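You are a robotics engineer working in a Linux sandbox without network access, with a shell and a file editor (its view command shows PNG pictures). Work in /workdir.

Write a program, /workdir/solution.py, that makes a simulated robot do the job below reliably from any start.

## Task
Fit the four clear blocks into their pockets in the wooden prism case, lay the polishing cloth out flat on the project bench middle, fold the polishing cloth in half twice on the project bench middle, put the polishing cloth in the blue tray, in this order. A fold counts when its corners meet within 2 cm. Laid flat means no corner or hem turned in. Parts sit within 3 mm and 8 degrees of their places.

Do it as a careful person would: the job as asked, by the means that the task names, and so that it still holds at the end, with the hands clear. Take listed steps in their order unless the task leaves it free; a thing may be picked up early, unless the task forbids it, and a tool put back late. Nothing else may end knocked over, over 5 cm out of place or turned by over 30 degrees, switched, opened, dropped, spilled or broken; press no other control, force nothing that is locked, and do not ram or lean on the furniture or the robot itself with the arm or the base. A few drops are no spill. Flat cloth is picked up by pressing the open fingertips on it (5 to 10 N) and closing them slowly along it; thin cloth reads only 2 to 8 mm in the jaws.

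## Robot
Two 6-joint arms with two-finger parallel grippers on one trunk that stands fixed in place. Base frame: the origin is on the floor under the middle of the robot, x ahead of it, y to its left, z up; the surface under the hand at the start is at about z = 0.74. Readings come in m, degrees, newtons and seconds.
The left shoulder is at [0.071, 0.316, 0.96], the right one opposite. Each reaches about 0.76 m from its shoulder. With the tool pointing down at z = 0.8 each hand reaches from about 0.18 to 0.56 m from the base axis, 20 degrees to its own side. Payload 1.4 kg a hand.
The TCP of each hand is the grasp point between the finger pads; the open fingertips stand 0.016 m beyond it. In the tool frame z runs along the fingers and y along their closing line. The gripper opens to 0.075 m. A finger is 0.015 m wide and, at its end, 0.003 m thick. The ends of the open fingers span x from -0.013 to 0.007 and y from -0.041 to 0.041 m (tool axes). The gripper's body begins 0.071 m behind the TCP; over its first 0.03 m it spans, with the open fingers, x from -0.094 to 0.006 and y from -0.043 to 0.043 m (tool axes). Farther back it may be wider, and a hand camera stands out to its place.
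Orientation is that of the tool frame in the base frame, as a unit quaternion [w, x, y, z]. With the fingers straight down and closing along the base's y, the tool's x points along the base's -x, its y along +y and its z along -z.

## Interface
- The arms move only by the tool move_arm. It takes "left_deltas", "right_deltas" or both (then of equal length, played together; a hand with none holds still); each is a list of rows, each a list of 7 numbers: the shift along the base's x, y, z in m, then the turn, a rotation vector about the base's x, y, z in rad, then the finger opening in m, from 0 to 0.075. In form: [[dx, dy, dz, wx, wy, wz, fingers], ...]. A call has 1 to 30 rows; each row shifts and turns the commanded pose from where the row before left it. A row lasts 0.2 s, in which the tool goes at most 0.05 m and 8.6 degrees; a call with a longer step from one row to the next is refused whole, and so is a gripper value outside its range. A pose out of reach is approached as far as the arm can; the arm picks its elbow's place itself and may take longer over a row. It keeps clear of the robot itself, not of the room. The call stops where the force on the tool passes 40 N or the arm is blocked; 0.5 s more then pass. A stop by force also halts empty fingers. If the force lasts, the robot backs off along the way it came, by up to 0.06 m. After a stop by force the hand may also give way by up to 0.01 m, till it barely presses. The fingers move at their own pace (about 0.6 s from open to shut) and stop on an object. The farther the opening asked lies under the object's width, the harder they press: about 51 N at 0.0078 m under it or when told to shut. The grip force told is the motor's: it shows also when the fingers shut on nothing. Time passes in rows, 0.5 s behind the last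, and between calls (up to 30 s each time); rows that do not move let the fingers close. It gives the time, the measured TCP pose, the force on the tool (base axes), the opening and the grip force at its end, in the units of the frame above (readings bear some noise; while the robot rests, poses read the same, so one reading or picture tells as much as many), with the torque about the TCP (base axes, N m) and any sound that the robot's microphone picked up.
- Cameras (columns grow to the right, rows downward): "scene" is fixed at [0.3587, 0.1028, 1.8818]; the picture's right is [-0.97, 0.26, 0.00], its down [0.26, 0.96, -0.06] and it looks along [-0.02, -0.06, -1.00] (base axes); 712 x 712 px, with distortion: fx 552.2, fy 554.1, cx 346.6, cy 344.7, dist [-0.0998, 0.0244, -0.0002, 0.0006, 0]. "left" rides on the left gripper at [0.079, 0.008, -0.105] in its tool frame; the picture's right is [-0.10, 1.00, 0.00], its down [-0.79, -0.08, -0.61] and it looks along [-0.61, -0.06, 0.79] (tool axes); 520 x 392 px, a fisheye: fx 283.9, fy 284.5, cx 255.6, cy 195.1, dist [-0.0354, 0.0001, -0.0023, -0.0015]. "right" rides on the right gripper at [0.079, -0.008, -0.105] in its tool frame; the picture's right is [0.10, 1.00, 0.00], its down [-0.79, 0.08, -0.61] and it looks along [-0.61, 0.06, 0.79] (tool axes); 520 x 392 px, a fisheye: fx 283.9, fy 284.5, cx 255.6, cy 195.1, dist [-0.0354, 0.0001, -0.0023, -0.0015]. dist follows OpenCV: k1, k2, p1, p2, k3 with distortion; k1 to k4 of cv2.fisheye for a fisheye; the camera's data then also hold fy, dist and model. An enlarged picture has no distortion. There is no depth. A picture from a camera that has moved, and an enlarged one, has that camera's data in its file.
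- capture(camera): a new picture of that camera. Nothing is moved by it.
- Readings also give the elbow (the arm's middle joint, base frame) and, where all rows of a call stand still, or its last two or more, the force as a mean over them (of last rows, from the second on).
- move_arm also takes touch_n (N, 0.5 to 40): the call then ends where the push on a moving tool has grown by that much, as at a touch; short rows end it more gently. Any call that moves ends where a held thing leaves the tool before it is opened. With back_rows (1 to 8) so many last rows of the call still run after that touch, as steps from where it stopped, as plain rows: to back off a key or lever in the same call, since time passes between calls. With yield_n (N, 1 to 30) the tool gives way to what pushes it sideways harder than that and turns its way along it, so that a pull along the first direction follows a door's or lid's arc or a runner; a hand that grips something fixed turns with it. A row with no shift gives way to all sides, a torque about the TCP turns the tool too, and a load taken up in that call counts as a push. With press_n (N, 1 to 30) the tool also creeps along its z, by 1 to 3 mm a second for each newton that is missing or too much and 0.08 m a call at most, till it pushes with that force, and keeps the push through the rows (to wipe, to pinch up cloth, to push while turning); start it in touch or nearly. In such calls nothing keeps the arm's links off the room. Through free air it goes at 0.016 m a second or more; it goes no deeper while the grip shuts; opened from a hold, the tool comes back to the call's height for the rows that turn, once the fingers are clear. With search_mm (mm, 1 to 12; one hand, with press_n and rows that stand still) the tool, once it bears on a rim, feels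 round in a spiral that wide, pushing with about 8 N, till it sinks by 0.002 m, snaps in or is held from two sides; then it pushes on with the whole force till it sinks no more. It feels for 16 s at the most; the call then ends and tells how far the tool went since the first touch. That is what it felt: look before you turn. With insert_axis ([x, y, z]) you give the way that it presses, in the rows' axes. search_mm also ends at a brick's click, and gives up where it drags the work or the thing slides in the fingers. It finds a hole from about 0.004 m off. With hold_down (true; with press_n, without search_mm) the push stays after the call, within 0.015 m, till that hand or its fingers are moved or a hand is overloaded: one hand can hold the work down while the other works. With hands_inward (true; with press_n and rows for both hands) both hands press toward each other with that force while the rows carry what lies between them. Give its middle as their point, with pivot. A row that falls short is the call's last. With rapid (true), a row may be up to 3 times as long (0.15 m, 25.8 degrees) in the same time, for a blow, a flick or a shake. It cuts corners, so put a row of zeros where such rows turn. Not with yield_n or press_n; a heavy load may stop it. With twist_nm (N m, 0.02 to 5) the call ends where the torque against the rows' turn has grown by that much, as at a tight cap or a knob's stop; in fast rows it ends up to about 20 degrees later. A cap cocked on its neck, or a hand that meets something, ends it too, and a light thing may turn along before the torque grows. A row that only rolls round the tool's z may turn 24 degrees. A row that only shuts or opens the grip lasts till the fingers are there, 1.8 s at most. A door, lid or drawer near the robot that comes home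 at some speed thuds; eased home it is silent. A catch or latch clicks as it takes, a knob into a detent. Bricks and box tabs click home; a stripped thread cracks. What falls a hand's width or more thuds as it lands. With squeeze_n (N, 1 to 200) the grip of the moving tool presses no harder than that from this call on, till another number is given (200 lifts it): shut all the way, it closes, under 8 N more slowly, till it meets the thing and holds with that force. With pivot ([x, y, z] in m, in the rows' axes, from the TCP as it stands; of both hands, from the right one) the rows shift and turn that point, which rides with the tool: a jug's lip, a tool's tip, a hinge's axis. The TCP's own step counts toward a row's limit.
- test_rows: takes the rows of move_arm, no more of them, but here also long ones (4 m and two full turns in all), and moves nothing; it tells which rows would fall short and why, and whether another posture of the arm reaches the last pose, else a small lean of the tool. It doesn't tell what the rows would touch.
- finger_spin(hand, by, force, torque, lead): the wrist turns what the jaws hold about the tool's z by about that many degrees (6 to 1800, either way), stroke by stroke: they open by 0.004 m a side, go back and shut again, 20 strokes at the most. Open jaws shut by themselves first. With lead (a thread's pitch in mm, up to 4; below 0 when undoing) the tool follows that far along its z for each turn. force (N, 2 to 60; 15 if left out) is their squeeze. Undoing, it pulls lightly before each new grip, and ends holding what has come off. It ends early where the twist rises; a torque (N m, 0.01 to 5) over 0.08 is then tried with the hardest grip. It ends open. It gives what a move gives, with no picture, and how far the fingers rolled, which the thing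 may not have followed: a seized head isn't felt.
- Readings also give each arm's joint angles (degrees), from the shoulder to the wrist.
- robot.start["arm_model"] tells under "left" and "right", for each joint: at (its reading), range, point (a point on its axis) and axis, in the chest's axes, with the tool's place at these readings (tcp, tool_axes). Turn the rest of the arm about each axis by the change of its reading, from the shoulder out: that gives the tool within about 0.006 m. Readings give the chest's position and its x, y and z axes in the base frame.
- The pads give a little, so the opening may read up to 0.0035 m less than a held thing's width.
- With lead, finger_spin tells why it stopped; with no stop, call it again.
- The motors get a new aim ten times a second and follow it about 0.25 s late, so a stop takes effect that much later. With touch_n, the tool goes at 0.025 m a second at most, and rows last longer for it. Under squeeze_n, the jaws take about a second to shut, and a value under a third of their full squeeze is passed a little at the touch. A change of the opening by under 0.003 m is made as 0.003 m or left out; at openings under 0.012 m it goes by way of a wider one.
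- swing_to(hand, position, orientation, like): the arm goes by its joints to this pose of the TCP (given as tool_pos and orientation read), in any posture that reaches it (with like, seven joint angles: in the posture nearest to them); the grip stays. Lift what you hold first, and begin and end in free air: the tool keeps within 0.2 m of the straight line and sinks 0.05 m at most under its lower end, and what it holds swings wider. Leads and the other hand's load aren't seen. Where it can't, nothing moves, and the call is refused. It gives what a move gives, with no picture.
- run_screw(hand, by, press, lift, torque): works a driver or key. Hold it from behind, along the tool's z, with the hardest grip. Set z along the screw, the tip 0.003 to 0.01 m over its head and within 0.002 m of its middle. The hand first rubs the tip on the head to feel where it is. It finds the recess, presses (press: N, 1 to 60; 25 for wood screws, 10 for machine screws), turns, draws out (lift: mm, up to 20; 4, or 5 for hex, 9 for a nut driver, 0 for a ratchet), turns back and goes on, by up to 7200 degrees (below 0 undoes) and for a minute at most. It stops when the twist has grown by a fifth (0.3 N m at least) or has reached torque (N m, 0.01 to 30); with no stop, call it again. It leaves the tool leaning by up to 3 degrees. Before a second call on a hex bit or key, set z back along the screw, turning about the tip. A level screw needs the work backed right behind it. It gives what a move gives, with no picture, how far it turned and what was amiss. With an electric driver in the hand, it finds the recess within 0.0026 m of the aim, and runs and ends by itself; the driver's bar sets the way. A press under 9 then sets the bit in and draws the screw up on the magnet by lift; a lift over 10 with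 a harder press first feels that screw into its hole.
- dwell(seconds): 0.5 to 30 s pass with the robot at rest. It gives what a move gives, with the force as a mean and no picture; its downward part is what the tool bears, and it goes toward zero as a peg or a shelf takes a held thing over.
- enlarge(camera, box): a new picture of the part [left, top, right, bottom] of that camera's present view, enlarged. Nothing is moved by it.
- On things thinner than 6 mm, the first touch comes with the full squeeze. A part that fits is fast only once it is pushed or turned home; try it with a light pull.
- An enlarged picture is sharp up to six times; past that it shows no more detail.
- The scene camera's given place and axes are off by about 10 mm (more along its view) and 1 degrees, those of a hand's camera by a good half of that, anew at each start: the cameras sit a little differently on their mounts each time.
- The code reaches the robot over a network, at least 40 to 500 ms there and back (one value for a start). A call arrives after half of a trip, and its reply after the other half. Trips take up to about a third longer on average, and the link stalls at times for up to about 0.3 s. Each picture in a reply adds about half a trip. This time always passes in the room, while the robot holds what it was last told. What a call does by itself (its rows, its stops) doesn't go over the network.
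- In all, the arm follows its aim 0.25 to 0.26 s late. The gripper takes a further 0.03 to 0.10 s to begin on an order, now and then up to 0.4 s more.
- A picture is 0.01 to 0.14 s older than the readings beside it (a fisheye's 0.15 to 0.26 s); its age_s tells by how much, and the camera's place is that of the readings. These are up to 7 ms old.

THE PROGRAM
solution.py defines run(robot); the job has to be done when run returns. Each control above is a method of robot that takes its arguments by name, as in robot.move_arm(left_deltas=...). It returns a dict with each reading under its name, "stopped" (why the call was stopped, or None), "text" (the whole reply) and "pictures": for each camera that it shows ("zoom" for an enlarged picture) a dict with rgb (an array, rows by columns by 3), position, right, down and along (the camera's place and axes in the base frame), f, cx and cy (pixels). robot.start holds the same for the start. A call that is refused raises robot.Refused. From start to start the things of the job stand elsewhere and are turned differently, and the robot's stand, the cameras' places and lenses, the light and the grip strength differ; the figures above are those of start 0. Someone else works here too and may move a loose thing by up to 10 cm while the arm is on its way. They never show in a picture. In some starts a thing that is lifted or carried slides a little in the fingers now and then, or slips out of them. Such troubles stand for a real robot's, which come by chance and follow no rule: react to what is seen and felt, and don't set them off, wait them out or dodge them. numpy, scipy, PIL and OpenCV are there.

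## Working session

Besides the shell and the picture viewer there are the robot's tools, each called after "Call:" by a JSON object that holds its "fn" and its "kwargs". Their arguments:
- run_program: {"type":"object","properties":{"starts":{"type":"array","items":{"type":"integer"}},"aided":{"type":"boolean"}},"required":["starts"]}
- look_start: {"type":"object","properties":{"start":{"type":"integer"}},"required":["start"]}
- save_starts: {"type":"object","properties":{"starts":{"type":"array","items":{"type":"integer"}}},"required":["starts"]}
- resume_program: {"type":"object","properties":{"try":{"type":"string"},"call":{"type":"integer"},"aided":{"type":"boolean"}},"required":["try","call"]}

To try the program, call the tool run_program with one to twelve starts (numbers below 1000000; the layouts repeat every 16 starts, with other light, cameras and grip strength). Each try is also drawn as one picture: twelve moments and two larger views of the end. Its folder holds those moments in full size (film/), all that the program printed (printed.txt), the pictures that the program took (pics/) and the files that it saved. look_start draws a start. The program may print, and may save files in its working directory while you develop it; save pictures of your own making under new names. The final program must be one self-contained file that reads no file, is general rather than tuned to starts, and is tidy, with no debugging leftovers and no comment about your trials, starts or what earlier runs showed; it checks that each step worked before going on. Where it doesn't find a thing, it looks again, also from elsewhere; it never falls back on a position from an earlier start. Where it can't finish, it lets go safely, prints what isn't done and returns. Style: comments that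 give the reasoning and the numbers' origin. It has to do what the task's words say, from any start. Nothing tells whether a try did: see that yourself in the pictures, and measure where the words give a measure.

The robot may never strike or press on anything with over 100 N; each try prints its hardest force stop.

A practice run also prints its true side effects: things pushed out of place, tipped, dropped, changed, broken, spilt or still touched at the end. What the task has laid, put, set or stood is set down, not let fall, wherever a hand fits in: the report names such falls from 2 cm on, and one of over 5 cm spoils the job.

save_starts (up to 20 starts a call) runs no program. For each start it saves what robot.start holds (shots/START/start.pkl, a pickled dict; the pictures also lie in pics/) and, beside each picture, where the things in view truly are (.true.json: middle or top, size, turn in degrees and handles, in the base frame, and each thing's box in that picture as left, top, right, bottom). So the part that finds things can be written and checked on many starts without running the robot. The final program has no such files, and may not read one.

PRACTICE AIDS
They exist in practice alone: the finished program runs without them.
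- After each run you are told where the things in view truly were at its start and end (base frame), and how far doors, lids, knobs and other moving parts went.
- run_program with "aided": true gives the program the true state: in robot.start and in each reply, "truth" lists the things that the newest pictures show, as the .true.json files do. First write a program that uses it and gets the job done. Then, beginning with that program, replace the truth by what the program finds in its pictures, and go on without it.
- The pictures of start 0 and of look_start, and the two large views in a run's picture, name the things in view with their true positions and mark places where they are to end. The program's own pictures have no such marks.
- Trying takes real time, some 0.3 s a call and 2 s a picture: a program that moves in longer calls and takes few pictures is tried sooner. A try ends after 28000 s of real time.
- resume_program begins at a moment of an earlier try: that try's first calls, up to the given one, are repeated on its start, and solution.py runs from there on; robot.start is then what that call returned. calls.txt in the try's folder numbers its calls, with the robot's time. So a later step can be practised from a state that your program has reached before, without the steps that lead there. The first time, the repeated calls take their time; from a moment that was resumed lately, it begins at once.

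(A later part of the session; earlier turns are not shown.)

```bash
cd /workdir && cat src/l_clothjob.py
```

```text
# ---------------------------------------------------------------------------
# The cloth: laying it out, folding it, and putting it away
# ---------------------------------------------------------------------------

NEARLY_OPEN = 0.72
ROUNDS = 26         # how often the cloth is handled in all; a fresh start after a crooked fold may take 8
TAUT = 0.014        # a hand that draws cloth taut under its fingertips lags its aim by this much
SQUARE = np.array([[1, 1, 0], [-1, 1, 0], [-1, -1, 0], [1, -1, 0]]) * SIDE / 2

# How the hands take the line to be folded: how far from its ends, with what opening and push, between which
# readings the jaws hold all plies and nothing jams, and how far the left end is put off the true middle.
# In the second fold the outer ply goes round the inner one, and at the far end, which was the left one, its
# corner comes out about 19 mm short and 10 mm wide. The first fold's bias takes 5 and 10 mm off these.
Pinch = namedtuple("Pinch", "inset span force least most bias")
ONE_PLY = Pinch(0.012, 0.043, 10.0, 0.0014, OPEN, 0.005)
TWO_PLIES = Pinch(0.016, 0.054, 15.0, 0.00205, 0.0036, 0.0)

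# How the folded cloth is laid: where its middle is to be, the crease's heading, to which side of that the hands
# draw it (1: left), how far their wrists are tipped that way, and over what distance they come down.
Lay = namedtuple("Lay", "middle heading way roll run")


class ClothJob(ClothHands):
    def __init__(self, place):
        super().__init__(place)
        self.left, self.right = self.rig.hands
        self.lane = None        # where the cloth's middle is to be while it is being laid out
        self.tray_moved = np.zeros(3)
        self.surround = None
        self.let_go_at = []     # (place, worth as a corner) where the hands last held the cloth
        self.trail = None       # the direction in which it trailed from there
        self.span = 0.0         # how far apart the hands were when it was taut
        self.rounds = ROUNDS
        self.hems = []          # for each hem by which it was hung while nearly open, whether that was the near one

    def look(self):
        """How the cloth lies, by an enlarged picture with the arms out of the way."""
        for board_in_view in (False, False, True):
            self.place.park(board_in_view)
            plan = self.place.bench_map(self.rig.look())
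            for blob in blobs_in(ndimage.binary_opening(plan.logs[..., 0] - plan.logs[..., 1] > CLOTH_RED, iterations=3), 0.004, plan.step)[:1]:
                surround = (hull_of(plan.xy[blob])[:, None] + arc(0.035, 0, 315, 7)).reshape(-1, 2)
                self.surround = at_height(surround, BENCH_Z)
                lie = Lie(self.rig.look(None, self.surround), surround.min(0) - 0.015, surround.max(0) + 0.015, plan.bare[0] - plan.bare[1])
                self.rig.robot.note('lie', tag=self.tag, low=surround.min(0), high=surround.max(0)); truth_log(self.rig, self.tag, lie)
                return lie
        raise Trouble("the cloth can't be seen")

    def still_lies(self, lie):
        """Someone may have moved the cloth while the hands were on their way."""
        return lie.strayed(self.rig.look(None, self.surround)) < 0.0004

    def find_tray(self):
        for board_in_view in (False, True):
            self.place.park(board_in_view)
            found = self.place.find(TRAY)
            if found:
                return self.place.enter(TRAY, found[0])
        raise Trouble("the tray can't be seen")

    def slide_tray(self, shift):
        """Takes the tray by the middle of its right wall and slides it along the bench; says whether it came along."""
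        rig, hand, T = self.rig, self.right, self.find_tray()
        yaw = wrap(yaw_of(T), math.pi / 2)
        wall = T[:3, 3] + along(yaw - math.pi / 2) * (TRAY_SIDE / 2 - 0.002) + 0.011 * EZ
        self.facing_play = 3 * DEG
        self.hover(self.poses_for({hand: Goal(wall, yaw)})[1], 0.035)
        if fit_shape(TRAY, T, [rig.look()], (0.004,), LEVEL * 1e-4)[1] < 0.2:
            log('   tray gone')  #dev
            return False        # someone has moved it meanwhile
        self.lead({hand: Goal(wall, yaw)}, speed=0.08)
        rig.set_grip(hand, 0, rows=5)
        log('   tray grip', hand.opening, hand.force)  #dev
        held, start = 0.001 < hand.opening < 0.008, hand.at[:3, 3]      # its wall reads 2.7 mm
        if held:
            self.lead({hand: Goal(wall + shift, yaw)}, speed=0.1)
            self.tray_moved += (hand.at[:3, 3] - start) * vec(1, 1, 0)
        rig.set_grip(hand, 0.035, rows=3)
        self.lead({hand: goal_of(raised(hand.aim, 0.07))._replace(lean=None)})
        return held and np.linalg.norm((self.find_tray()[:3, 3] - T[:3, 3] - shift)[:2]) < 0.02

    def make_room(self):
        """Chooses a lane for laying out. The bench's middle is to the robot's left, so the lane is as far to the
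        right of it as the right arm's reach demands. The tray is slid aside if it is in the way."""
        room = self.room
        self.place.survey()
        room.things.pop("cloth", None)
        rim = at_height(round_the_rim(SQUARE[:, :2] * 1.06, 0.02)[0], 0.005)
        # The hands can't begin to lay the cloth down nearer than 0.215 m, and must draw it out by some centimetres.
        x, middle = max(0.26, room.front + 0.025) + SIDE / 2, room.left - 0.59

        def fault(lane):
            reach = np.linalg.norm((lane + SQUARE[3] - self.right.shoulder)[:2])
            return (((lane[1] - middle) / 0.06) ** 2 + (max(0, reach - 0.59) / 0.02) ** 2
                    + 8 * (1 - room.clearance(lane + rim, ("tray",), bench=False) / 0.03) ** 2)

        self.lane = min((vec(x, middle + aside, BENCH_Z) for aside in np.arange(-0.11, 0.045, 0.005)), key=fault)
        for _ in range(3):
            tray = apply(self.place.pose_of(TRAY), at_height(round_the_rim(TRAY.outline, 0.01)[0], 0.01))
            # Cloth that is pinched off its corners hangs out by up to 7 cm. The bench is 1.19 m long.
            shift = max(self.lane[1] - SIDE / 2 - 0.08 - tray[:, 1].max(), room.left - 1.18 - tray[:, 1].min()) * EY
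            while shift[1] < 0 and min(room.clearance(tray + shift * share, ("tray",), bench=False) for share in (0.3, 0.65, 1)) < 0.004:
                shift[1] += 0.01
            log('lane', self.lane[:2], 'middle', room.left - 0.59, 'shift', shift, list(room.things))  #dev
            if shift[1] > -0.02 or self.slide_tray(shift):
                return

    def tray_back(self):
        for _ in range(3):
            if np.linalg.norm(self.tray_moved) > 0.015:
                self.slide_tray(-self.tray_moved)
        if np.linalg.norm(self.tray_moved) > 0.04:
            raise Trouble("the tray can't be slid back")

    # Laying out. Hung from two points and drawn over the bench, a cloth trails its true corners last,
    # and they lie open. Hung from two neighbouring corners, it comes down flat.

    def choose_tips(self, lie):
        """The two tips that are likeliest to be neighbouring corners: their worth, the facing across
        the line between them, and the poses for pinching them."""
        rated = []
        for tip in lie.tips():
            held = [worth for place, worth in self.let_go_at if np.linalg.norm(place - tip.place) < 0.07 and lie.share < 0.85]
            worth = min([tip.clean] + held)
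            score = 2 * worth - sum(np.linalg.norm(place - tip.place) < 0.055 for place in self.missed)
            if self.trail is not None and lie.share < 0.7:
                behind = lie.rim @ self.trail
                score += 0.8 * ((tip.place @ self.trail - behind.min()) / np.ptp(behind)) ** 2
            rated.append((tip.place, worth, score, bool(held) and worth < 0.3))
        options = []
        for (a, worth_a, score_a, stale_a), (b, worth_b, score_b, stale_b) in itertools.permutations(rated, 2):
            distance, facing = np.linalg.norm(b - a), wrap(heading(b - a) - math.pi / 2)
            if 0.15 < distance < 0.43 and abs(facing) < 105 * DEG:
                score = score_a + score_b - 3 * (stale_a and stale_b and lie.share < 0.7) + 2 * math.exp(-((distance - SIDE) / 0.1) ** 2)
                # Pinches in a hem are 0.3 m apart at most. What stretched farther was a diagonal, and still lies across the lane.
                score -= 5 * (self.span > 0.33 and abs(facing) < 25 * DEG)
                if lie.share > 0.3:     # a hem is straight, and the hands lay best going away from the robot
                    score += math.exp(-(lie.bulge(a, b) / 0.03) ** 2) - 3 * ((lie.middle - a) @ along(facing)[:2] > 0)
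                options.append((score, (a, b), (worth_a, worth_b), facing))
        best = (-5,)
        self.facing_play = 30 * DEG
        for score, places, worths, facing in sorted(options, key=lambda option: -option[0]):
            if score < best[0]:
                break
            grips = {hand: self.grip_for(hand, lie, place, facing) for hand, place in zip((self.right, self.left), places)}
            score -= 0.2 * sum(strain for strain, _ in grips.values())
            poses = {hand: T for hand, (_, T) in grips.items()}
            if score > best[0] and space_between(*(hand.bulk(T) for hand, T in poses.items())) > 0.015:
                best = (score, dict(zip(grips, worths)), facing, poses)
        log(' tips', [(r[0].round(3).tolist(), round(r[1], 2), round(r[2], 2), r[3]) for r in rated])
        if len(best) == 1:
            raise Trouble("no two corners of the cloth can be reached")
        log(' pair', round(best[0], 2), [fingertip(T)[:2] for T in best[3].values()], round(best[2] / DEG))
        return best[1:]

    def choose_hem(self, lie, corners):
        """Of a cloth that is nearly open, the near or the far hem, whichever has the better corners.
        Gives their worth, the facing across the hem, and the poses for pinching them."""
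        self.facing_play, options = 15 * DEG, []
        for a, b in itertools.permutations(corners, 2):
            facing = wrap(heading(b - a) - math.pi / 2)
            if np.linalg.norm(b - a) < 1.1 * SIDE and abs(facing) < 50 * DEG:
                grips = {hand: self.grip_for(hand, lie, lie.rim_from(place)[0], facing) for hand, place in zip((self.right, self.left), (a, b))}
                # With both fingertips on the cloth, a pinch is 31 mm from a corner that is sound.
                flaws = vec(*(np.linalg.norm(fingertip(T)[:2] - place) - 0.031 for (_, T), place in zip(grips.values(), (a, b))))
                # The corners that trail come to lie open, so the hems take turns. The near one is best taken last:
                # its pinches leave it a little short, as the inner ply of the second fold should be.
                near = (a + b)[0] / 2 < lie.middle[0]
                cost = (flaws.max() + flaws.sum() + 0.002 * sum(strain for strain, _ in grips.values())
                        + 0.02 * self.hems.count(near) + 0.02 * (self.hems[-1:] == [near]) - 0.01 * near)
                options.append((cost, {hand: float(flaw < 0.012) for hand, flaw in zip(grips, flaws)}, facing, {hand: T for hand, (_, T) in grips.items()}))
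                log('  hem', ((a + b) / 2).round(2), (flaws * 1e3).round(), round(cost, 3))  #dev
        return min(options, key=lambda option: option[0])[1:]

    def hang(self, lie, worths, facing, poses, turn_over=False):
        """Lifts the cloth by two pinches, stretches it, and draws it out along the lane."""
        self.rig.robot.note('pair', G=list(poses.values()))
        hands, tips = list(poses), {hand: fingertip(T) for hand, T in poses.items()}
        self.hover(poses)
        if not self.still_lies(lie):
            return
        if not self.pinch(poses):
            self.missed += [tips[hand][:2] for hand in hands if not self.holds(hand)]
            self.undo_pinch({hand: np.zeros(3) for hand in hands}); log(' missed')
            return
        # A pinched hem that is turned over stays turned in, so the hands draw the cloth the way it leaves them.
        # A heap is drawn toward the robot, which leaves its true corners where they are best taken next.
        way = 1 if lie.share > 0.3 and (lie.middle - tips[self.right][:2]) @ along(facing)[:2] < 0 else -1
        way = -way if turn_over else way
        last = self.lane[0] + SIDE / 2 - 0.005 if way > 0 else max(0.266, self.room.front + 0.04)
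        first = last - way * 0.385
        twist = {hand: wrap(stance_of(T)[0] - facing) for hand, T in poses.items()}
        # It is the cloth that is to come down on the lane, wherever the pinches are in it.
        aside = ((tips[self.left] + tips[self.right])[:2] / 2 - lie.middle) @ along(facing + math.pi / 2)[:2]
        y = self.lane[1] + np.clip(aside, -0.035, 0.05) * (lie.share > NEARLY_OPEN)

        def station(x, z, span):
            return {hand: Goal(vec(x, y + hand.sign * span / 2, BENCH_Z + z), twist[hand]) for hand in hands}

        span = np.linalg.norm(tips[self.left] - tips[self.right]) - PINCH_SPAN
        inward = along(facing + math.pi / 2) * PINCH_SPAN / 2
        self.lead({hand: Goal(tips[hand] + 0.09 * EZ - 0.04 * way * along(facing) - hand.sign * inward, facing + twist[hand]) for hand in hands},
                  station(first + 0.11 * way, 0.37, span), speed=0.16)
        span = self.stretch(span)
        # The cloth hangs 0.29 to 0.33 m long, and up to 7 cm less under a pinch that is not at a corner.
        # Its lower hem must meet the bench at a shallow slant, or it is tucked under.
        low = station(first + 0.16 * way, 0.265, span) if min(worths.values()) > 0.5 else station(first + 0.21 * way, 0.215, span)
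        end = station(last, 0.006, min(span, SIDE - 0.03))
        if not self.lead(station(first, 0.345, span), station(first, 0.315, span), low, station(last - 0.02 * way, 0.02, min(span, SIDE - 0.03)), end):
            self.lead(end)
        log(' laid', way, round(span, 3), [hand.opening for hand in hands], list(worths.values()))
        self.let_go_at = [(fingertip(hand.at)[:2], worths[hand]) for hand in hands]
        self.trail, self.span, self.missed = vec(-way, 0), span, []
        self.hems = self.hems + [way < 0] if lie.share > NEARLY_OPEN and not turn_over else []
        self.undo_pinch({hand: EY * hand.sign * (span < SIDE - 0.04) for hand in hands})

    def iron(self, lie, corner):
        """Smooths out a corner that is curled: the jaws open on the cloth, so that one finger pins it
        while the other wipes outward. Says whether a hand could reach."""
        foot = lie.rim_from(corner)[0]
        short = np.linalg.norm(corner - foot)
        outward = unit(at_height([corner - foot + 0.012 * unit(corner - lie.middle)], 0)[0])
        tip = at_height([foot], BENCH_Z)[0] - outward * np.clip(short + 0.008, 0.03, 0.04)
        strain, hand, T = self.across([tip, tip + outward * 0.035], outward)
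        log(' iron', hand.side, round(strain, 1), corner.round(2), round(short * 1e3))  #dev
        if strain > 12 or self.room.clearance(at_height([corner], BENCH_Z + 0.004) + outward * 0.025, bench=False) < 0.012:
            return False
        self.rig.robot.note('pair', G=[T])  #dev
        self.stroke(hand, T, outward, (0.014, OPEN), 7)
        return True

    def even_out(self, lie, allowed):
        """A cloth that has been crumpled lies a little askew, and its folds would too. Draws the short
        diagonal taut if it lacks more than `allowed`; says whether it did."""
        short, long = lie.diagonals()
        middle, lack = at_height([lie.middle], BENCH_Z)[0], np.linalg.norm(long) - np.linalg.norm(short)
        log(' askew', round(lack * 1e3, 1), short.round(2))
        if lack > allowed:
            self.shove({hand: (middle + unit(short) * hand.sign * 0.175, ANY_FACING) for hand in (self.right, self.left)},
                       middle, middle, spread=min(lack, 0.03) / 2 + TAUT, span=0.05)
        return lack > allowed

    def lay_out(self):
        """Gives the cloth's lie once it is flat."""
        evened, ironed, self.hems = False, [], []
        for attempt in range(self.rounds):
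            self.rounds -= 1
            self.tag = f'r{attempt}'
            lie = self.look()
            if lie.share < NEARLY_OPEN:
                self.hang(lie, *self.choose_tips(lie))
                continue
            corners = lie.full_square()
            gaps = cdist(corners, lie.rim).min(1)
            worst = corners[gaps.argmax()]
            log('  gaps', corners.round(2).tolist(), (gaps * 1e3).round(), round(lie.shortfall(corners) * 1e3))
            if lie.shortfall(corners) < min(0.02, 0.0105 + 0.0006 * attempt):
                return lie
            if 0.009 < gaps.max() < 0.03 and not evened and self.even_out(lie, 0.009):
                evened = True
            elif 0.009 < gaps.max() < 0.03 and all(np.linalg.norm(worst - done) > 0.05 for done in ironed) and self.iron(lie, worst):
                ironed.append(worst)
            else:
                # A corner that stays tucked under can be smoothed out only when it is on top.
                self.hang(lie, *self.choose_hem(lie, corners), turn_over=len(self.hems) >= 4 and gaps.max() > 0.022)
                evened, ironed = False, []
        raise Trouble("the cloth won't lie flat")

    def centre(self, lie):
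        """Draws the flat cloth by its left hem onto the bench's middle, as far as there is room."""
        corners = at_height(lie.full_square(), BENCH_Z)
        middle, rim = corners.mean(0), at_height(lie.rim[::15], BENCH_Z + 0.005)
        want = vec(self.room.front + 0.24, self.room.left - 0.59, BENCH_Z) - middle
        pull = np.sign(want) * np.maximum(0, np.abs(want) - 0.025)
        pull[0] = max(pull[0], 0.41 - middle[0]) * (pull[0] < 0)
        while pull[1] > 0.01 and self.room.clearance(rim + pull, ("tray",), bench=False) < 0.012:
            pull[1] -= 0.005
        log(' centre', want, pull)
        if pull[1] > 0.015:
            right, left = halving_line(corners[:, :2], 90 * DEG)
            facing = heading(left - right)
            hem = left - along(facing) * 0.018 + along(facing + math.pi / 2) * np.clip(-pull[0] / pull[1], 0, 0.6) * SIDE / 2
            self.shove({self.left: (hem, [facing - math.pi])}, middle, middle + pull)
            self.tag = 'centred'
            return self.look()
        return lie

    # Folding. The hands pinch both ends of the line to be folded, lift it till the halves hang
    # side by side, and draw these out on the bench.

    def fold_way(self, ends, pinch, lay):
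        """The stations from the pinch to the finished fold."""
        middle, angle = (ends[0] + ends[1]) / 2, heading(ends[1] - ends[0])
        span = np.linalg.norm(ends[1] - ends[0]) - 2 * pinch.inset
        onward = along(lay.heading + math.pi / 2) * lay.way
        end = lay.middle + onward * (SIDE / 4 - pinch.span / 2)
        start = end - onward * (lay.run + 0.03)

        def station(point, z, angle, roll):
            return {hand: Goal(point + EZ * z + along(angle) * hand.sign * span / 2, angle, -lay.way * roll) for hand in (self.right, self.left)}

        # The halves hang 0.15 to 0.165 m long.
        return ([station(middle, 0, angle, 0), station(middle, 0.07, angle, lay.roll / 3),
                 station((middle + start) / 2, 0.185, (angle + lay.heading) / 2, lay.roll)]
                + [station(end - onward * back, z, lay.heading, lay.roll)
                   for back, z in ((lay.run + 0.03, 0.18), (lay.run, 0.158), (0.6 * lay.run, 0.115), (0.02, 0.02), (0, 0.008))])

    def fold(self, lie, direction, pinch, lays):
        """Folds the cloth along its middle line of about this direction; says whether that was carried out."""
        right, left = halving_line(lie.quadrangle()[0], direction)
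        ends = right, left + pinch.bias * along(direction - math.pi / 2)
        self.facing_play, strain = 8 * DEG, math.inf
        for lay in lays:
            option = self.steady(self.fold_way(ends, pinch, lay))
            if option[0] < strain - 2:
                strain, stations = option
                chosen = lay  #dev
            if strain < 8:
                break
        log(' fold', round(strain, 1), pinch.span, chosen, [(round(g.facing / DEG), round(g.lean / DEG)) for g in stations[0].values()])
        poses = self.poses_for(stations[0])[1]
        self.rig.robot.note('pair', G=list(poses.values()))
        self.hover(poses, pinch.span)
        if not self.still_lies(lie):
            return False
        held = self.pinch(poses, pinch.force) and all(pinch.least < hand.opening < pinch.most for hand in poses)
        fold_log(self.rig, 'up', poses)
        if held:
            self.lead(*stations[1:4])       # and a moment for the halves to hang still
            fold_log(self.rig, 'hang', {h: h.aim for h in poses})
            self.lead(*stations[4:])
            self.let_go(*poses, span=0.026)
        else:
            self.undo_pinch({hand: np.zeros(3) for hand in poses}, pinch.span)
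        return held

    def is_folded(self, lie, times, slack=0.0):
        """Plies whose corners are 2 cm apart widen the outline by half of that, or leave a notch in it.
        Folded well, its sides measure 0.177 m, or twice that."""
        corners, flaw = lie.quadrangle()
        sides = np.sort(side_lengths(corners)) / ((1, 1, 2, 2) if times == 1 else 1)
        return flaw < 0.0115 + 0.002 * times + slack and np.abs(sides - 0.177).max() < 0.0115 + slack

    def will_do(self, lie, times):
        """A crooked fold is made anew while there are rounds enough left for that."""
        return self.is_folded(lie, times, 0.0 if self.rounds >= 8 else 0.025)

    def turn_strip(self, lie, to):
        """The hands lay a fold best toward the robot, so the cloth is given a quarter turn after the first."""
        right, left = halving_line(lie.quadrangle()[0], 90 * DEG)
        middle, axis = (right + left) / 2, heading(left - right)
        self.shove({hand: (middle + along(axis) * hand.sign * 0.115, ANY_FACING) for hand in (self.right, self.left)},
                   middle, to, 5 * DEG - axis)
        self.tag = 'turned'
        return self.look()

    def smooth_strip(self, lie, to):
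        """Draws out the ridge that a pinch has left across the turned strip, and brings it back to its place."""
        near, far = halving_line(lie.quadrangle()[0], 5 * DEG)
        middle, axis = (near + far) / 2, heading(far - near)
        self.shove({hand: (middle + along(axis) * hand.sign * 0.1, ANY_FACING) for hand in (self.right, self.left)},
                   middle, to, 5 * DEG - axis, max(0, SIDE - np.sort(side_lengths(lie.quadrangle()[0]))[2]) / 2 + TAUT)
        self.tag = 'turned'
        return self.look()

    def fold_twice(self, lie):
        """Gives the lie of the cloth folded twice, or None if a fold has gone wrong."""
        if self.even_out(lie, 0.003):
            self.tag = 'evened'
            lie = self.look()
        lays = [Lay(vec(0.42, lie.middle[1], BENCH_Z), 90 * DEG, 1, roll * DEG, 0.24) for roll in (30, 20)]
        y = np.clip(0.11, lie.middle[1] - 0.05, lie.middle[1]) - 0.02
        if not self.fold(lie, 90 * DEG, ONE_PLY, lays):
            return None
        self.tag = 'fold1'
        lie = self.look()
        if not self.will_do(lie, 1):
            return None
        to = vec(max(0.43, self.room.front + 0.19), y, BENCH_Z)
        lie = self.turn_strip(lie, to)
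        lays = [Lay(vec(x, y, BENCH_Z), angle * DEG, 1, roll * DEG, 0.22) for roll in (32, 24) for angle in (100, 90) for x in (0.41, 0.39)]
        # Which way the cloth buckles between the jaws goes by their span, so each attempt has another.
        for attempt, span in enumerate((0.054, 0.05, 0.058, 0.047, 0.056, 0.052)):
            pinch = TWO_PLIES._replace(span=span, most=TWO_PLIES.most + 0.0016 * (attempt > 2))
            folded = self.fold(lie, 105 * DEG, pinch, lays)
            self.tag = 'fold2' if folded else 'turned'
            lie = self.look()
            if folded:
                return lie if self.will_do(lie, 2) else None
            lie = self.smooth_strip(lie, to)
            self.rounds -= 1
        return None

    def lay_out_and_fold(self):
        """Gives the lie of the folded cloth."""
        while self.rounds > 0:
            lie = self.fold_twice(self.centre(self.lay_out()))
            if lie:
                if not self.is_folded(lie, 2):
                    print("The folded cloth's corners may be over 2 cm apart.")
                return lie
            self.rounds -= 2
        raise Trouble("the folds come out crooked")

    # Putting away

    def put_away(self, lie):
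        """Draws the folded cloth by its last crease over the tray's rim, so that the loose plies trail."""
        toward_crease = 190 * DEG
        for attempt in range(7):
            T = self.find_tray()
            tray, yaw = T[:3, 3], wrap(yaw_of(T), math.pi / 2)
            inward = along(yaw - math.pi / 2)
            beyond = outside_by(TRAY.outline, apply(inverse(T), at_height(lie.rim, BENCH_Z)))
            log('  beyond', round(beyond.max() * 1e3))  #dev
            if beyond.max() < -0.004:
                if not self.is_folded(lie, 2, 0.012):
                    print("The cloth is in the tray, but its plies have shifted.")
                return
            back, crease = halving_line(lie.quadrangle()[0], toward_crease)
            askew = wrap(heading(inward) - heading(crease - back))
            if abs(askew) > 22 * DEG and beyond.min() > 0 and attempt < 3:
                middle = (back + crease) / 2
                to = tray - inward * max(0.27, min(0.33, (tray - middle) @ inward))
                hand = min(self.rig.hands, key=lambda hand: max(np.linalg.norm(place - hand.shoulder) for place in (middle, to)))
                self.shove({hand: (middle, ANY_FACING)}, middle, to, 1.15 * askew)     # it slips by some of the turn
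                toward_crease = heading(crease - back) + 0.9 * askew
                self.tag = 'shoved'  #dev
            else:
                self.drag_in(crease + unit(back - crease) * 0.018, heading(crease - back), tray, inward)
                toward_crease = heading(inward)
                self.tag = 'tray'  #dev
            lie = self.look()
        raise Trouble("the cloth won't go into the tray")

    def drag_in(self, tip, direction, tray, inward):
        """Pinches the crease at `tip`, with one finger beyond it, and leads it to the tray's far side."""
        self.facing_play = 8 * DEG
        inside = (tip - tray) @ inward
        marks = [(out, z) for out, z in ((-0.145, 0.05), (-0.08, 0.05), (0, 0.035)) if out > inside] + [(0.078, 0.02), (0.078, 0.008)]
        tip = tip + EZ * 0.004 * (inside > -TRAY_SIDE / 2)      # the tray's floor
        _, stations = min((self.steady([{hand: Goal(tip, direction + math.pi / 2)}]
                                       + [{hand: Goal(tray + inward * out + EZ * z, heading(inward) + math.pi / 2)} for out, z in marks])
                           for hand in self.rig.hands), key=lambda option: option[0])
        poses = self.poses_for(stations[0])[1]
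        self.rig.robot.note('pair', G=list(poses.values()))  #dev
        self.hover(poses, 0.046)
        self.pinch(poses, TWO_PLIES.force)
        if min(hand.opening for hand in poses) < TWO_PLIES.least:
            self.undo_pinch({hand: np.zeros(3) for hand in poses}, 0.042)
        else:
            self.lead(*stations[1:], speed=0.08)
            self.let_go(*poses)
```

```bash
cd /workdir && cat src/e_room.py | sed -n 1,82p; sed -n 1,152p src/h_setup.py; ls runs/070_start40/pics | head -40 | tr '\n' ' '
```

```text
# ---------------------------------------------------------------------------
# Keeping clear of the room
# ---------------------------------------------------------------------------

class Room:
    """The bench, the wall at its left end, and what stands on the bench, as prisms by name."""

    def __init__(self, front, left):
        self.front, self.left = front, left
        self.things = {}

    def clearance(self, points, ignore=(), bench=True):
        """How far the nearest of the points stays from all that (3 cm counts as far)."""
        shelf = np.maximum(self.front + 0.48 - points[:, 0], BENCH_Z + 0.51 - points[:, 2]).min()
        least = min(0.03, shelf, self.left - 0.01 - points[:, 1].max(), points[:, 2].min() - BENCH_Z if bench else 1)
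        low, high = points.min(0) - 0.03, points.max(0) + 0.03
        for name, (prism, T) in self.things.items():
            if name not in ignore and np.all(np.abs(T[:2, 3] - (low + high)[:2] / 2) < (high - low)[:2] / 2 + prism.radius):
                least = min(least, prism.distance(apply(inverse(T), points)).min())
        return least

    def within(self, name, point):
        """How far a point lies inside a thing's outline, seen from above (below 0: outside)."""
        if name not in self.things:
            return -1.0
        prism, T = self.things[name]
        return -outside_by(prism.outline, apply(inverse(T), point))

    def body_clearance(self, hand, T):
        """The same for the hand's body and camera, and for the wrist, which is 9 cm thick."""
        frames = link_frames(hand.joints(T))
        wrist = np.array([apply(frames[2], JOINT_POINTS[3]), apply(frames[3], JOINT_POINTS[4])]) * vec(1, hand.sign, 1)
        return self.clearance(np.r_[apply(T, HAND_BODY), wrist + 0.045 * EY, wrist - 0.045 * EZ])

    def in_free_air(self, T):
        """Whether the whole hand is a hand's width over the bench, and off the wall."""
        points = apply(T, np.concatenate([HAND_BODY] + fingers_at(OPEN)))
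        return points[:, 2].min() > BENCH_Z + 0.095 and points[:, 1].max() < self.left - 0.04


def resting_pose(hand, inward=False):
    """Close to the trunk, where the arm hides nothing in the bench's middle and is out of the other's
    way. Turned inward, the left arm uncovers the board too."""
    side = -hand.sign if inward else hand.sign
    return pose(tool_axes(side * (75 if side < 0 else 55) * DEG), (0.13, hand.shoulder[1] + side * 0.21, 0.98))


def drawn_in(hand, T):
    """T brought up to the height of free travel and, if far out, nearer to the shoulder."""
    out = (T[:3, 3] - hand.shoulder) * vec(1, 1, 0)
    return pose(tool_axes(heading(out), 10 * DEG), hand.shoulder + unit(out) * np.clip(np.linalg.norm(out), 0.28, 0.4) - 0.03 * EZ)


def free_way(room, hand, A, B):
    """A way through free air from A to B: direct if that is clear, else by way of high poses near the shoulder."""
    def margins(poses):
        points = np.concatenate([apply(T, HAND_BODY) for T in poses])
        return vec(min(points[:, 2].min() - BENCH_Z - 0.105, 0), min(room.left - 0.037 - points[:, 1].max(), 0),
                   min(room.clearance(apply(T, HAND_OUTLINE), room.things.keys() - {"tub"}, bench=False) for T in poses))

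    for stops in ([B], [drawn_in(hand, A), B], [drawn_in(hand, B), B], [pose(tool_axes(-20 * DEG), hand.shoulder + vec(0.28, -0.08, 0)), B]):
        way = []
        for T in stops:
            way += sweep(hand, way[-1] if way else A, T)
        if np.all(margins(way) > margins([A, B]) - vec(0.01, 0.003, 0.005)):
            break
    return eased(A, way)


def viewpoints_round(room, hand, target, distances):
    """Tool poses in free air from which the hand's camera sees the target."""
    poses = []
    for facing in heading(target - hand.shoulder) + np.arange(-100, 101, 25) * DEG:
        for lean in vec(-35, -15, 5, 25) * DEG:
            for roll in vec(-15, 0, 15) * DEG:
                for distance in distances:
                    T = viewpoint(hand, target, distance, tool_axes(facing, lean) @ turn(EX * roll))
                    if room.in_free_air(T) and hand.reaches(T, margin=5 * DEG):
                        poses.append(T)
    return poses


# ---------------------------------------------------------------------------
# Getting to know the place
# ---------------------------------------------------------------------------

CASE = CaseShape()
CLOTH_RED = 0.21      # the cloth's redness is 0.43 over the bench's, the sheen on its folds' 0.25, the board's 0.13
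THING_NAMES = {CASE: "case", TRAY: "tray", BOARD: "board"}


def blobs_in(mask, least, step):
    """The mask's separate parts of at least this area (m2), the largest first."""
    labels, count = ndimage.label(mask)
    areas = np.bincount(labels.ravel())[1:] * step ** 2
    return [labels == i + 1 for i in np.argsort(-areas) if areas[i] >= least]


def hull_of(points):
    """The anticlockwise convex outline of level points, without its finest corners."""
    hull = cv2.convexHull(np.asarray(points[:, :2], np.float32))
    return cv2.approxPolyDP(hull, 0.002, True)[:, 0].astype(float)


class Place:
    """The robot at its bench: travel through free air, and what the scene camera tells."""

    def __init__(self, rig):
        self.rig = rig
        front, left = find_bench_corner(rig.scene)
        self.room = Room(front, left - 0.04)        # before calibration the wall may be 4 cm nearer

    def travel(self, hand, T, grip=None):
        """Takes a hand to T through free air; says whether it got there."""
        way = free_way(self.room, hand, hand.aim, T)
        return self.rig.play({hand: way}, None if grip is None else {hand: grip}) is None

    def park(self, board_in_view=False):
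        """Takes both hands to their resting poses, the right one first if the left is to turn inward."""
        goals = {hand: resting_pose(hand, board_in_view and hand is self.rig.left) for hand in self.rig.hands[::-1]}
        for attempt in range(3):
            ways = {hand: free_way(self.room, hand, hand.aim, T) for hand, T in goals.items()
                    if np.linalg.norm(gap(hand.aim, T)[:3]) > 0.03}
            if attempt or board_in_view:
                for hand, way in ways.items():
                    self.rig.play({hand: way})
            elif ways:
                self.rig.play(ways)

    def let_go_safely(self):
        """Sets down whatever a hand still holds, and opens it."""
        for hand in self.rig.hands:
            if hand.squeeze > 5 and hand.opening > 0.0007:
                self.rig.move(hand, raised(hand.aim, BENCH_Z + TIP + 0.004 - hand.aim[2, 3]), touch_n=6)
                self.rig.set_grip(hand, hand.opening + 0.015, rows=3)
                self.rig.move(hand, raised(hand.aim, 0.07))

    def bench_map(self, view, z=BENCH_Z + 0.02):
        """The bench within the arms' reach, as a map, with its log colours less the bare bench's."""
        room = self.room
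        plan = Plan(view, (room.front - 0.04, room.left - 1.2), (room.front + 0.66, room.left), 0.002, z)
        logs = np.log(cv2.GaussianBlur(plan.rgb, (0, 0), 1) + 8)
        plan.bare = np.median(logs[plan.seen & (plan.xy[..., 0] > room.front + 0.03)], 0)
        plan.logs = logs - plan.bare
        return plan

    def find(self, shape, view=None):
        """The case, tray or board by the scene camera: its pose and an enlarged view, or None."""
        view, room = view or self.rig.look(), self.room
        yaws = np.arange(0, {CASE: 360, TRAY: 90, BOARD: 180}[shape], 6) * DEG
        if shape is CASE and CASE.filled:       # with pockets filled it looks much the same either way round
            yaws = yaw_of(self.pose_of(CASE)) + np.arange(-60, 61, 6) * DEG
        roughs = search_for(view, shape, (room.front - 0.08, room.left - 1.25), (room.front + 0.66, room.left + 0.04), yaws)
        T = max((fit_shape(shape, rough, [view], (0.01, 0.006, 0.004), LEVEL) for rough in roughs[:3]), key=lambda fit: fit[1])[0]
        zoom = self.rig.look(None, ball(T[:3, 3], shape.radius + 0.025))
        T, share = sight(zoom, shape, T, 0.02)
        log('find', THING_NAMES[shape], T[:3, 3], yaw_of(T) / DEG, share)
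        return (T, zoom) if share > 0.4 else None

    def enter(self, shape, T):
        """Notes where the case, tray or board stands."""
        T = level_pose(*T[:2, 3], BENCH_Z, yaw_of(T))
        self.room.things[THING_NAMES[shape]] = (CASE.box if shape is CASE else shape, T)
        return T

    def pose_of(self, shape):
        return self.room.things[THING_NAMES[shape]][1]

    def study(self, shape, visits):
        """Sightings of a thing for the calibration; `visits` lists (hand, how many views, from how far).
        They are taken again if the thing was moved meanwhile."""
        found = self.find(shape) or self.find(shape)
        for _ in range(3):
            if not found:
                break
            T, view = found
            sightings = [(None, view, shape, inverse(view.T) @ T)]
            T = self.enter(shape, T)
            for hand, count, distances in visits:
                poses = viewpoints_round(self.room, hand, T[:3, 3], distances)
                for outlook in spread_out(hand, poses, count) if poses else []:
                    self.travel(hand, outlook)
                    view = self.rig.look(hand)
                    seen, share = sight(view, shape, T, 0.06)
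                    if share > 0.6:
                        sightings.append((hand, view, shape, inverse(view.T) @ seen))
                self.park()
            found = self.find(shape)
            if found and np.linalg.norm((found[0] - T)[:2, 3]) < 0.003:
                return sightings
        raise Trouble(f"the {THING_NAMES[shape]} can't be made out")

    def get_ready(self):
        rig, sightings = self.rig, []
        self.park()
        for shape, visits in ((TRAY, [(rig.right, 6, (0.3, 0.38)), (rig.left, 3, (0.32, 0.42))]),
                              (CASE, [(rig.left, 7, (0.24, 0.3))])):
            sightings += self.study(shape, visits)
            things = {shape: self.pose_of(shape) for _, _, shape, _ in sightings}
            calibrate(rig, things, sightings)
            log('calibrated', len(sightings))
            for thing, T in things.items():
                self.enter(thing, T)
            self.room.front, self.room.left = find_bench_corner(rig.look())
        rig.robot.note('cal',hands=[(h.base,h.offsets,h.mount) for h in rig.hands],scene=rig.scene.T,front=self.room.front,left=self.room.left,things={n:T for n,(p,T) in self.room.things.items()})

    def survey(self):
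        """With the arms out of the way, notes all that stands on the bench. Gives the bench's map."""
        self.park(board_in_view=True)
        view, things = self.rig.look(), self.room.things
        for shape, name in THING_NAMES.items():
            if name in things and fit_shape(shape, things[name][1], [view], (0.003,), LEVEL * 1e-4)[1] > 0.55:
                continue        # it is where it was
            found = self.find(shape, view)
            if found:
                self.enter(shape, found[0])
        plan = self.bench_map(view)
        red, green, blue = plan.logs.transpose(2, 0, 1)
        plan.taken = plan.covered(apply(self.pose_of(TRAY), at_height(widened(TRAY.outline, 0.006), 0)))
        case = plan.covered(apply(self.pose_of(CASE), at_height(widened(CASE.box.outline, 0.006), 0)))
        x, y = (plan.xy - (self.room.front, self.room.left)).transpose(2, 0, 1)
        grey = ndimage.binary_closing(red < -0.22, iterations=3)
        # The cloth is far redder than the bench, and the shirt beside the wall far bluer.
        # The grey tub stands in the far right corner, and goes on where the shelves hide it.
        for name, mask, height, onward in (("cloth", red - green > CLOTH_RED, 0.075, 0), ("shirt", blue - red > 0.55, 0.09, 0),
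                                           ("tub", grey & (abs(x - 0.41) < 0.08) & (abs(y + 0.97) < 0.17), 0.13, 0.15)):
            things.pop(name, None)
            for blob in blobs_in(ndimage.binary_opening(mask & ~plan.taken & ~case, iterations=2), 0.001, plan.step)[:1]:
                outline = hull_of(np.r_[plan.xy[blob], plan.xy[blob] + (onward, 0)])
                things[name] = Prism(outline - outline.mean(0), 0, height), level_pose(*outline.mean(0), BENCH_Z, 0)
                plan.taken |= ndimage.binary_dilation(plan.covered(outline), iterations=5)
        return plan
000_left.json 000_left.png 000_right.json 000_right.png 000_scene.json 000_scene.png 003_scene.json 003_scene.png 004_zoom.json 004_zoom.png 008_right.json 008_right.png 012_right.json 012_right.png 016_right.json 016_right.png 020_right.json 020_right.png 024_right.json 024_right.png 028_right.json 028_right.png 034_left.json 034_left.png 038_left.json 038_left.png 042_left.json 042_left.png 046_scene.json 046_scene.png 047_zoom.json 047_zoom.png 048_scene.json 048_scene.png 049_scene.json 049_scene.png 050_zoom.json 050_zoom.png 054_left.json 054_left.png 
```

```bash
cd /workdir && cat src/cm.py | head -50; cat src/j_cloth.py
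```

```text
# cloth montage: python3 cm.py run starts... -> rows of the 'lie' views as maps (x up, y left) with true corners
from rp import *
def lie_image(v,low,high,C=None,G=None,size=0.56,step=0.0012):
    c=(low+high)/2; plan=Plan(v,c-size/2,c+size/2,step,BENCH_Z+0.002); im=np.ascontiguousarray((plan.rgb*plan.seen[...,None]).astype(np.uint8).transpose(1,0,2)[::-1,::-1])
    def px(p): u=(np.asarray(p[:2])-plan.low)/step; return (int(im.shape[1]-1-u[1]),int(im.shape[0]-1-u[0]))
    for i,p in enumerate(C if C is not None else []): cv2.circle(im,px(p),7,(0,255,0),1); cv2.putText(im,str(i),(px(p)[0]+8,px(p)[1]),0,.45,(0,120,0))
    for T in G or []:
        p=apply(T,vec(.003,0,TIP)); cv2.line(im,px(p+T[:3,1]*.015),px(p-T[:3,1]*.015),(0,0,255),2)
    return im
def lies_of(run):
    L,cal,rig,V,tr=replay_cal(run); out=[]
    for n,name,kw,r in L:
        if name=='note:lie': v=V[n]; out.append([v,kw['low'],kw['high'],np.array(v.truth['polishing cloth']['own_corners']) if 'polishing cloth' in v.truth else None,[],kw['tag']+f' #{n}'])
        if name=='note:pair' and out: out[-1][4]=out[-1][4]+list(kw['G'])
    return out
if __name__=='__main__':
    run=sys.argv[1]; ims=[]; labels=[]; rows=[]
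    skip=int(os.environ.get('SKIP',0)); size=int(os.environ.get('SIZE',380))
    for s in sys.argv[2:]: rows.append([(lie_image(*o[:5]),f's{s} {o[5]}') for o in lies_of(f'/workdir/runs/{run}_start{s}')][skip:])
    cols=min(int(os.environ.get('COLS',5)),max(map(len,rows)))
    for r in rows:
        r=r+[(np.zeros((9,9,3),np.uint8),'')]*(-len(r)%cols if not os.environ.get('PACK') else 0); ims+=[a for a,b in r]; labels+=[b for a,b in r]
    tile(ims,cols,size,'/workdir/v/a.png',labels)


# ---------------------------------------------------------------------------
# Seeing the cloth
# ---------------------------------------------------------------------------

SIDE = 0.35

Tip = namedtuple("Tip", "place inward clean")      # clean: from 0 to 1, how like a corner of the cloth it is


def redness(rgb):
    return np.log((rgb[..., 0] + 8) / (rgb[..., 1] + 8))


def line_through(points):
    """The line that fits the points: their middle, its direction from first to last, and how far they stray."""
    middle = points.mean(0)
    _, spreads, axes = np.linalg.svd(points - middle, full_matrices=False)
    return middle, axes[0] * np.sign(axes[0] @ (points[-1] - points[0])), spreads[1] / math.sqrt(len(points))


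class Lie:
    """How the cloth lies, by its outline seen from above."""

    def __init__(self, view, low, high, bare=0.05):
        """`bare` is the redness of the bench."""
        self.bounds, self.bare = (low, high), bare
        self.plan, mask = self.cloth_in(view)
        plan = self.plan
        self.cloth_at_first = mask
        core = blobs_in(ndimage.binary_opening(mask, iterations=5), 0.003, plan.step)
        if not core:
            raise Trouble("the cloth can't be seen")
        self.mask = ndimage.binary_fill_holes(ndimage.binary_dilation(core[0], iterations=15, mask=ndimage.binary_opening(mask)))
        contour = max(cv2.findContours(self.mask.astype(np.uint8), cv2.RETR_EXTERNAL, cv2.CHAIN_APPROX_NONE)[0], key=len)
        if cv2.contourArea(contour, oriented=True) < 0:
            contour = np.ascontiguousarray(contour[::-1])
        self.rim = plan.place(contour[:, 0])        # anticlockwise
        self.vertices = plan.place(cv2.approxPolyDP(contour, 5, True)[:, 0])
        self.share = self.mask.sum() * plan.step ** 2 / SIDE ** 2
        self.middle = plan.xy[self.mask].mean(0)
        self.depths = cv2.distanceTransform(self.mask.astype(np.uint8), cv2.DIST_L2, 5) * plan.step

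    def cloth_in(self, view):
        plan = Plan(view, *self.bounds, 0.001, BENCH_Z + 0.002)
        return plan, plan.seen & (redness(cv2.GaussianBlur(plan.rgb, (0, 0), 0.8)) > self.bare + CLOTH_RED)

    def strayed(self, view):
        """The area of cloth that a later view shows outside this outline; parts of it may be hidden."""
        outside = self.cloth_in(view)[1] & ~ndimage.binary_dilation(self.cloth_at_first, iterations=3)
        return ndimage.binary_opening(outside).sum() * self.plan.step ** 2

    def depth(self, points):
        """How far points lie inside the outline; 0 outside."""
        return sample(self.depths, (np.asarray(points)[..., :2] - self.plan.low) / self.plan.step)

    def rim_from(self, point):
        return np.roll(self.rim, -np.linalg.norm(self.rim - point, axis=1).argmin(), 0)

    def tips(self):
        """The pointed places of the outline. At a corner of the cloth two straight hems meet squarely."""
        tips = []
        for point in self.vertices:
            rim = self.rim_from(point)
            (a, onward, stray_a), (b, back, stray_b) = line_through(rim[6:55]), line_through(rim[-6:-55:-1])
            angle = (heading(back) - heading(onward)) % (2 * math.pi)
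            if 0 < angle < 145 * DEG:
                meeting = a + onward * cross2(b - a, back) / cross2(onward, back)
                blunt = np.linalg.norm(rim - meeting, axis=1).min()
                clean = math.exp(-((angle - 90 * DEG) / (22 * DEG)) ** 2 - ((stray_a + stray_b) / 0.005) ** 2 - (blunt / 0.011) ** 2)
                tips.append(Tip(meeting if blunt < 0.005 else point, unit(onward + back), clean))
        return tips

    def bulge(self, a, b):
        """How far the shorter stretch of the outline between two of its points strays from a straight line."""
        rim = self.rim_from(a)
        end = np.linalg.norm(rim - b, axis=1).argmin()
        return min(np.abs(cross2(part - a, unit(b - a))).max() for part in (rim[:end + 1], rim[end:]))

    def quadrangle(self):
        """The four corners (anticlockwise) at which lines along the outline's sides meet, and how far
        that figure and the outline are apart at the worst place."""
        corners = cv2.boxPoints(cv2.minAreaRect(self.rim.astype(np.float32))).astype(float)
        corners = corners[::int(np.sign(cross2(corners[1] - corners[0], corners[2] - corners[1])))]
        for _ in range(3):
            lines = []
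            for a, b in zip(corners, np.roll(corners, -1, 0)):
                nearest = cdist(np.linspace(a, b, 41)[4:-4], self.rim).argmin(1)
                lines.append(line_through(self.rim[nearest])[:2])
            corners = np.array([p + u * cross2(q - p, v) / (cross2(u, v) + 1e-9) for (p, u), (q, v) in zip(lines[-1:] + lines, lines)])
        return corners, self.shortfall(corners)

    def full_square(self):
        """The corners (anticlockwise) of the cloth's full square, laid along as much of the outline as can be."""
        def misfit(placing):
            beyond = np.abs((self.rim[::4] - placing[:2]) @ turn(EZ * placing[2])[:2, :2]).max(1) - SIDE / 2
            return (np.minimum(np.abs(beyond), 0.008) + np.maximum(beyond, 0) / 2).mean()

        placings = []
        for yaw in np.arange(0, 90, 1.5) * DEG:
            axes = turn(EZ * yaw)[:2, :2]
            flush = np.array([(self.rim @ axes).min(0) + SIDE / 2 + 0.002, (self.rim @ axes).max(0) - SIDE / 2 - 0.002])
            placings += [np.r_[axes @ middle, yaw] for middle in itertools.product(*flush.T)]
        first = min(placings, key=misfit)
        best = minimize(misfit, first, method="Nelder-Mead", options={"initial_simplex": first + np.r_[np.zeros((1, 3)), np.diag([0.003, 0.003, 0.02])]}).x
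        return np.array([best[:2] + along(best[2] + angle * DEG)[:2] * SIDE / math.sqrt(2) for angle in (45, 135, 225, 315)])

    def diagonals(self):
        """Of a flat cloth, the short and the long diagonal, each from right to left."""
        corners = at_height([self.rim_from(corner)[0] for corner in self.full_square()], BENCH_Z)
        return sorted((way * np.sign(way[1]) for way in corners[2:] - corners[:2]), key=np.linalg.norm)

    def shortfall(self, corners):
        """How far a figure with these corners and the outline are apart at the worst place."""
        apart = cdist(np.linspace(corners, np.roll(corners, -1, 0), 100).reshape(-1, 2), self.rim)
        return max(apart.min(0).max(), apart.min(1).max())


def side_lengths(corners):
    return np.linalg.norm(np.roll(corners, -1, 0) - corners, axis=1)


def halving_line(corners, direction):
    """The middles of the two opposite sides whose connection runs most nearly in this direction."""
    middles = at_height((corners + np.roll(corners, -1, 0)) / 2, BENCH_Z)
    first = max(range(4), key=lambda i: unit(middles[i - 2] - middles[i]) @ along(direction))
    return middles[first], middles[first - 2]
```

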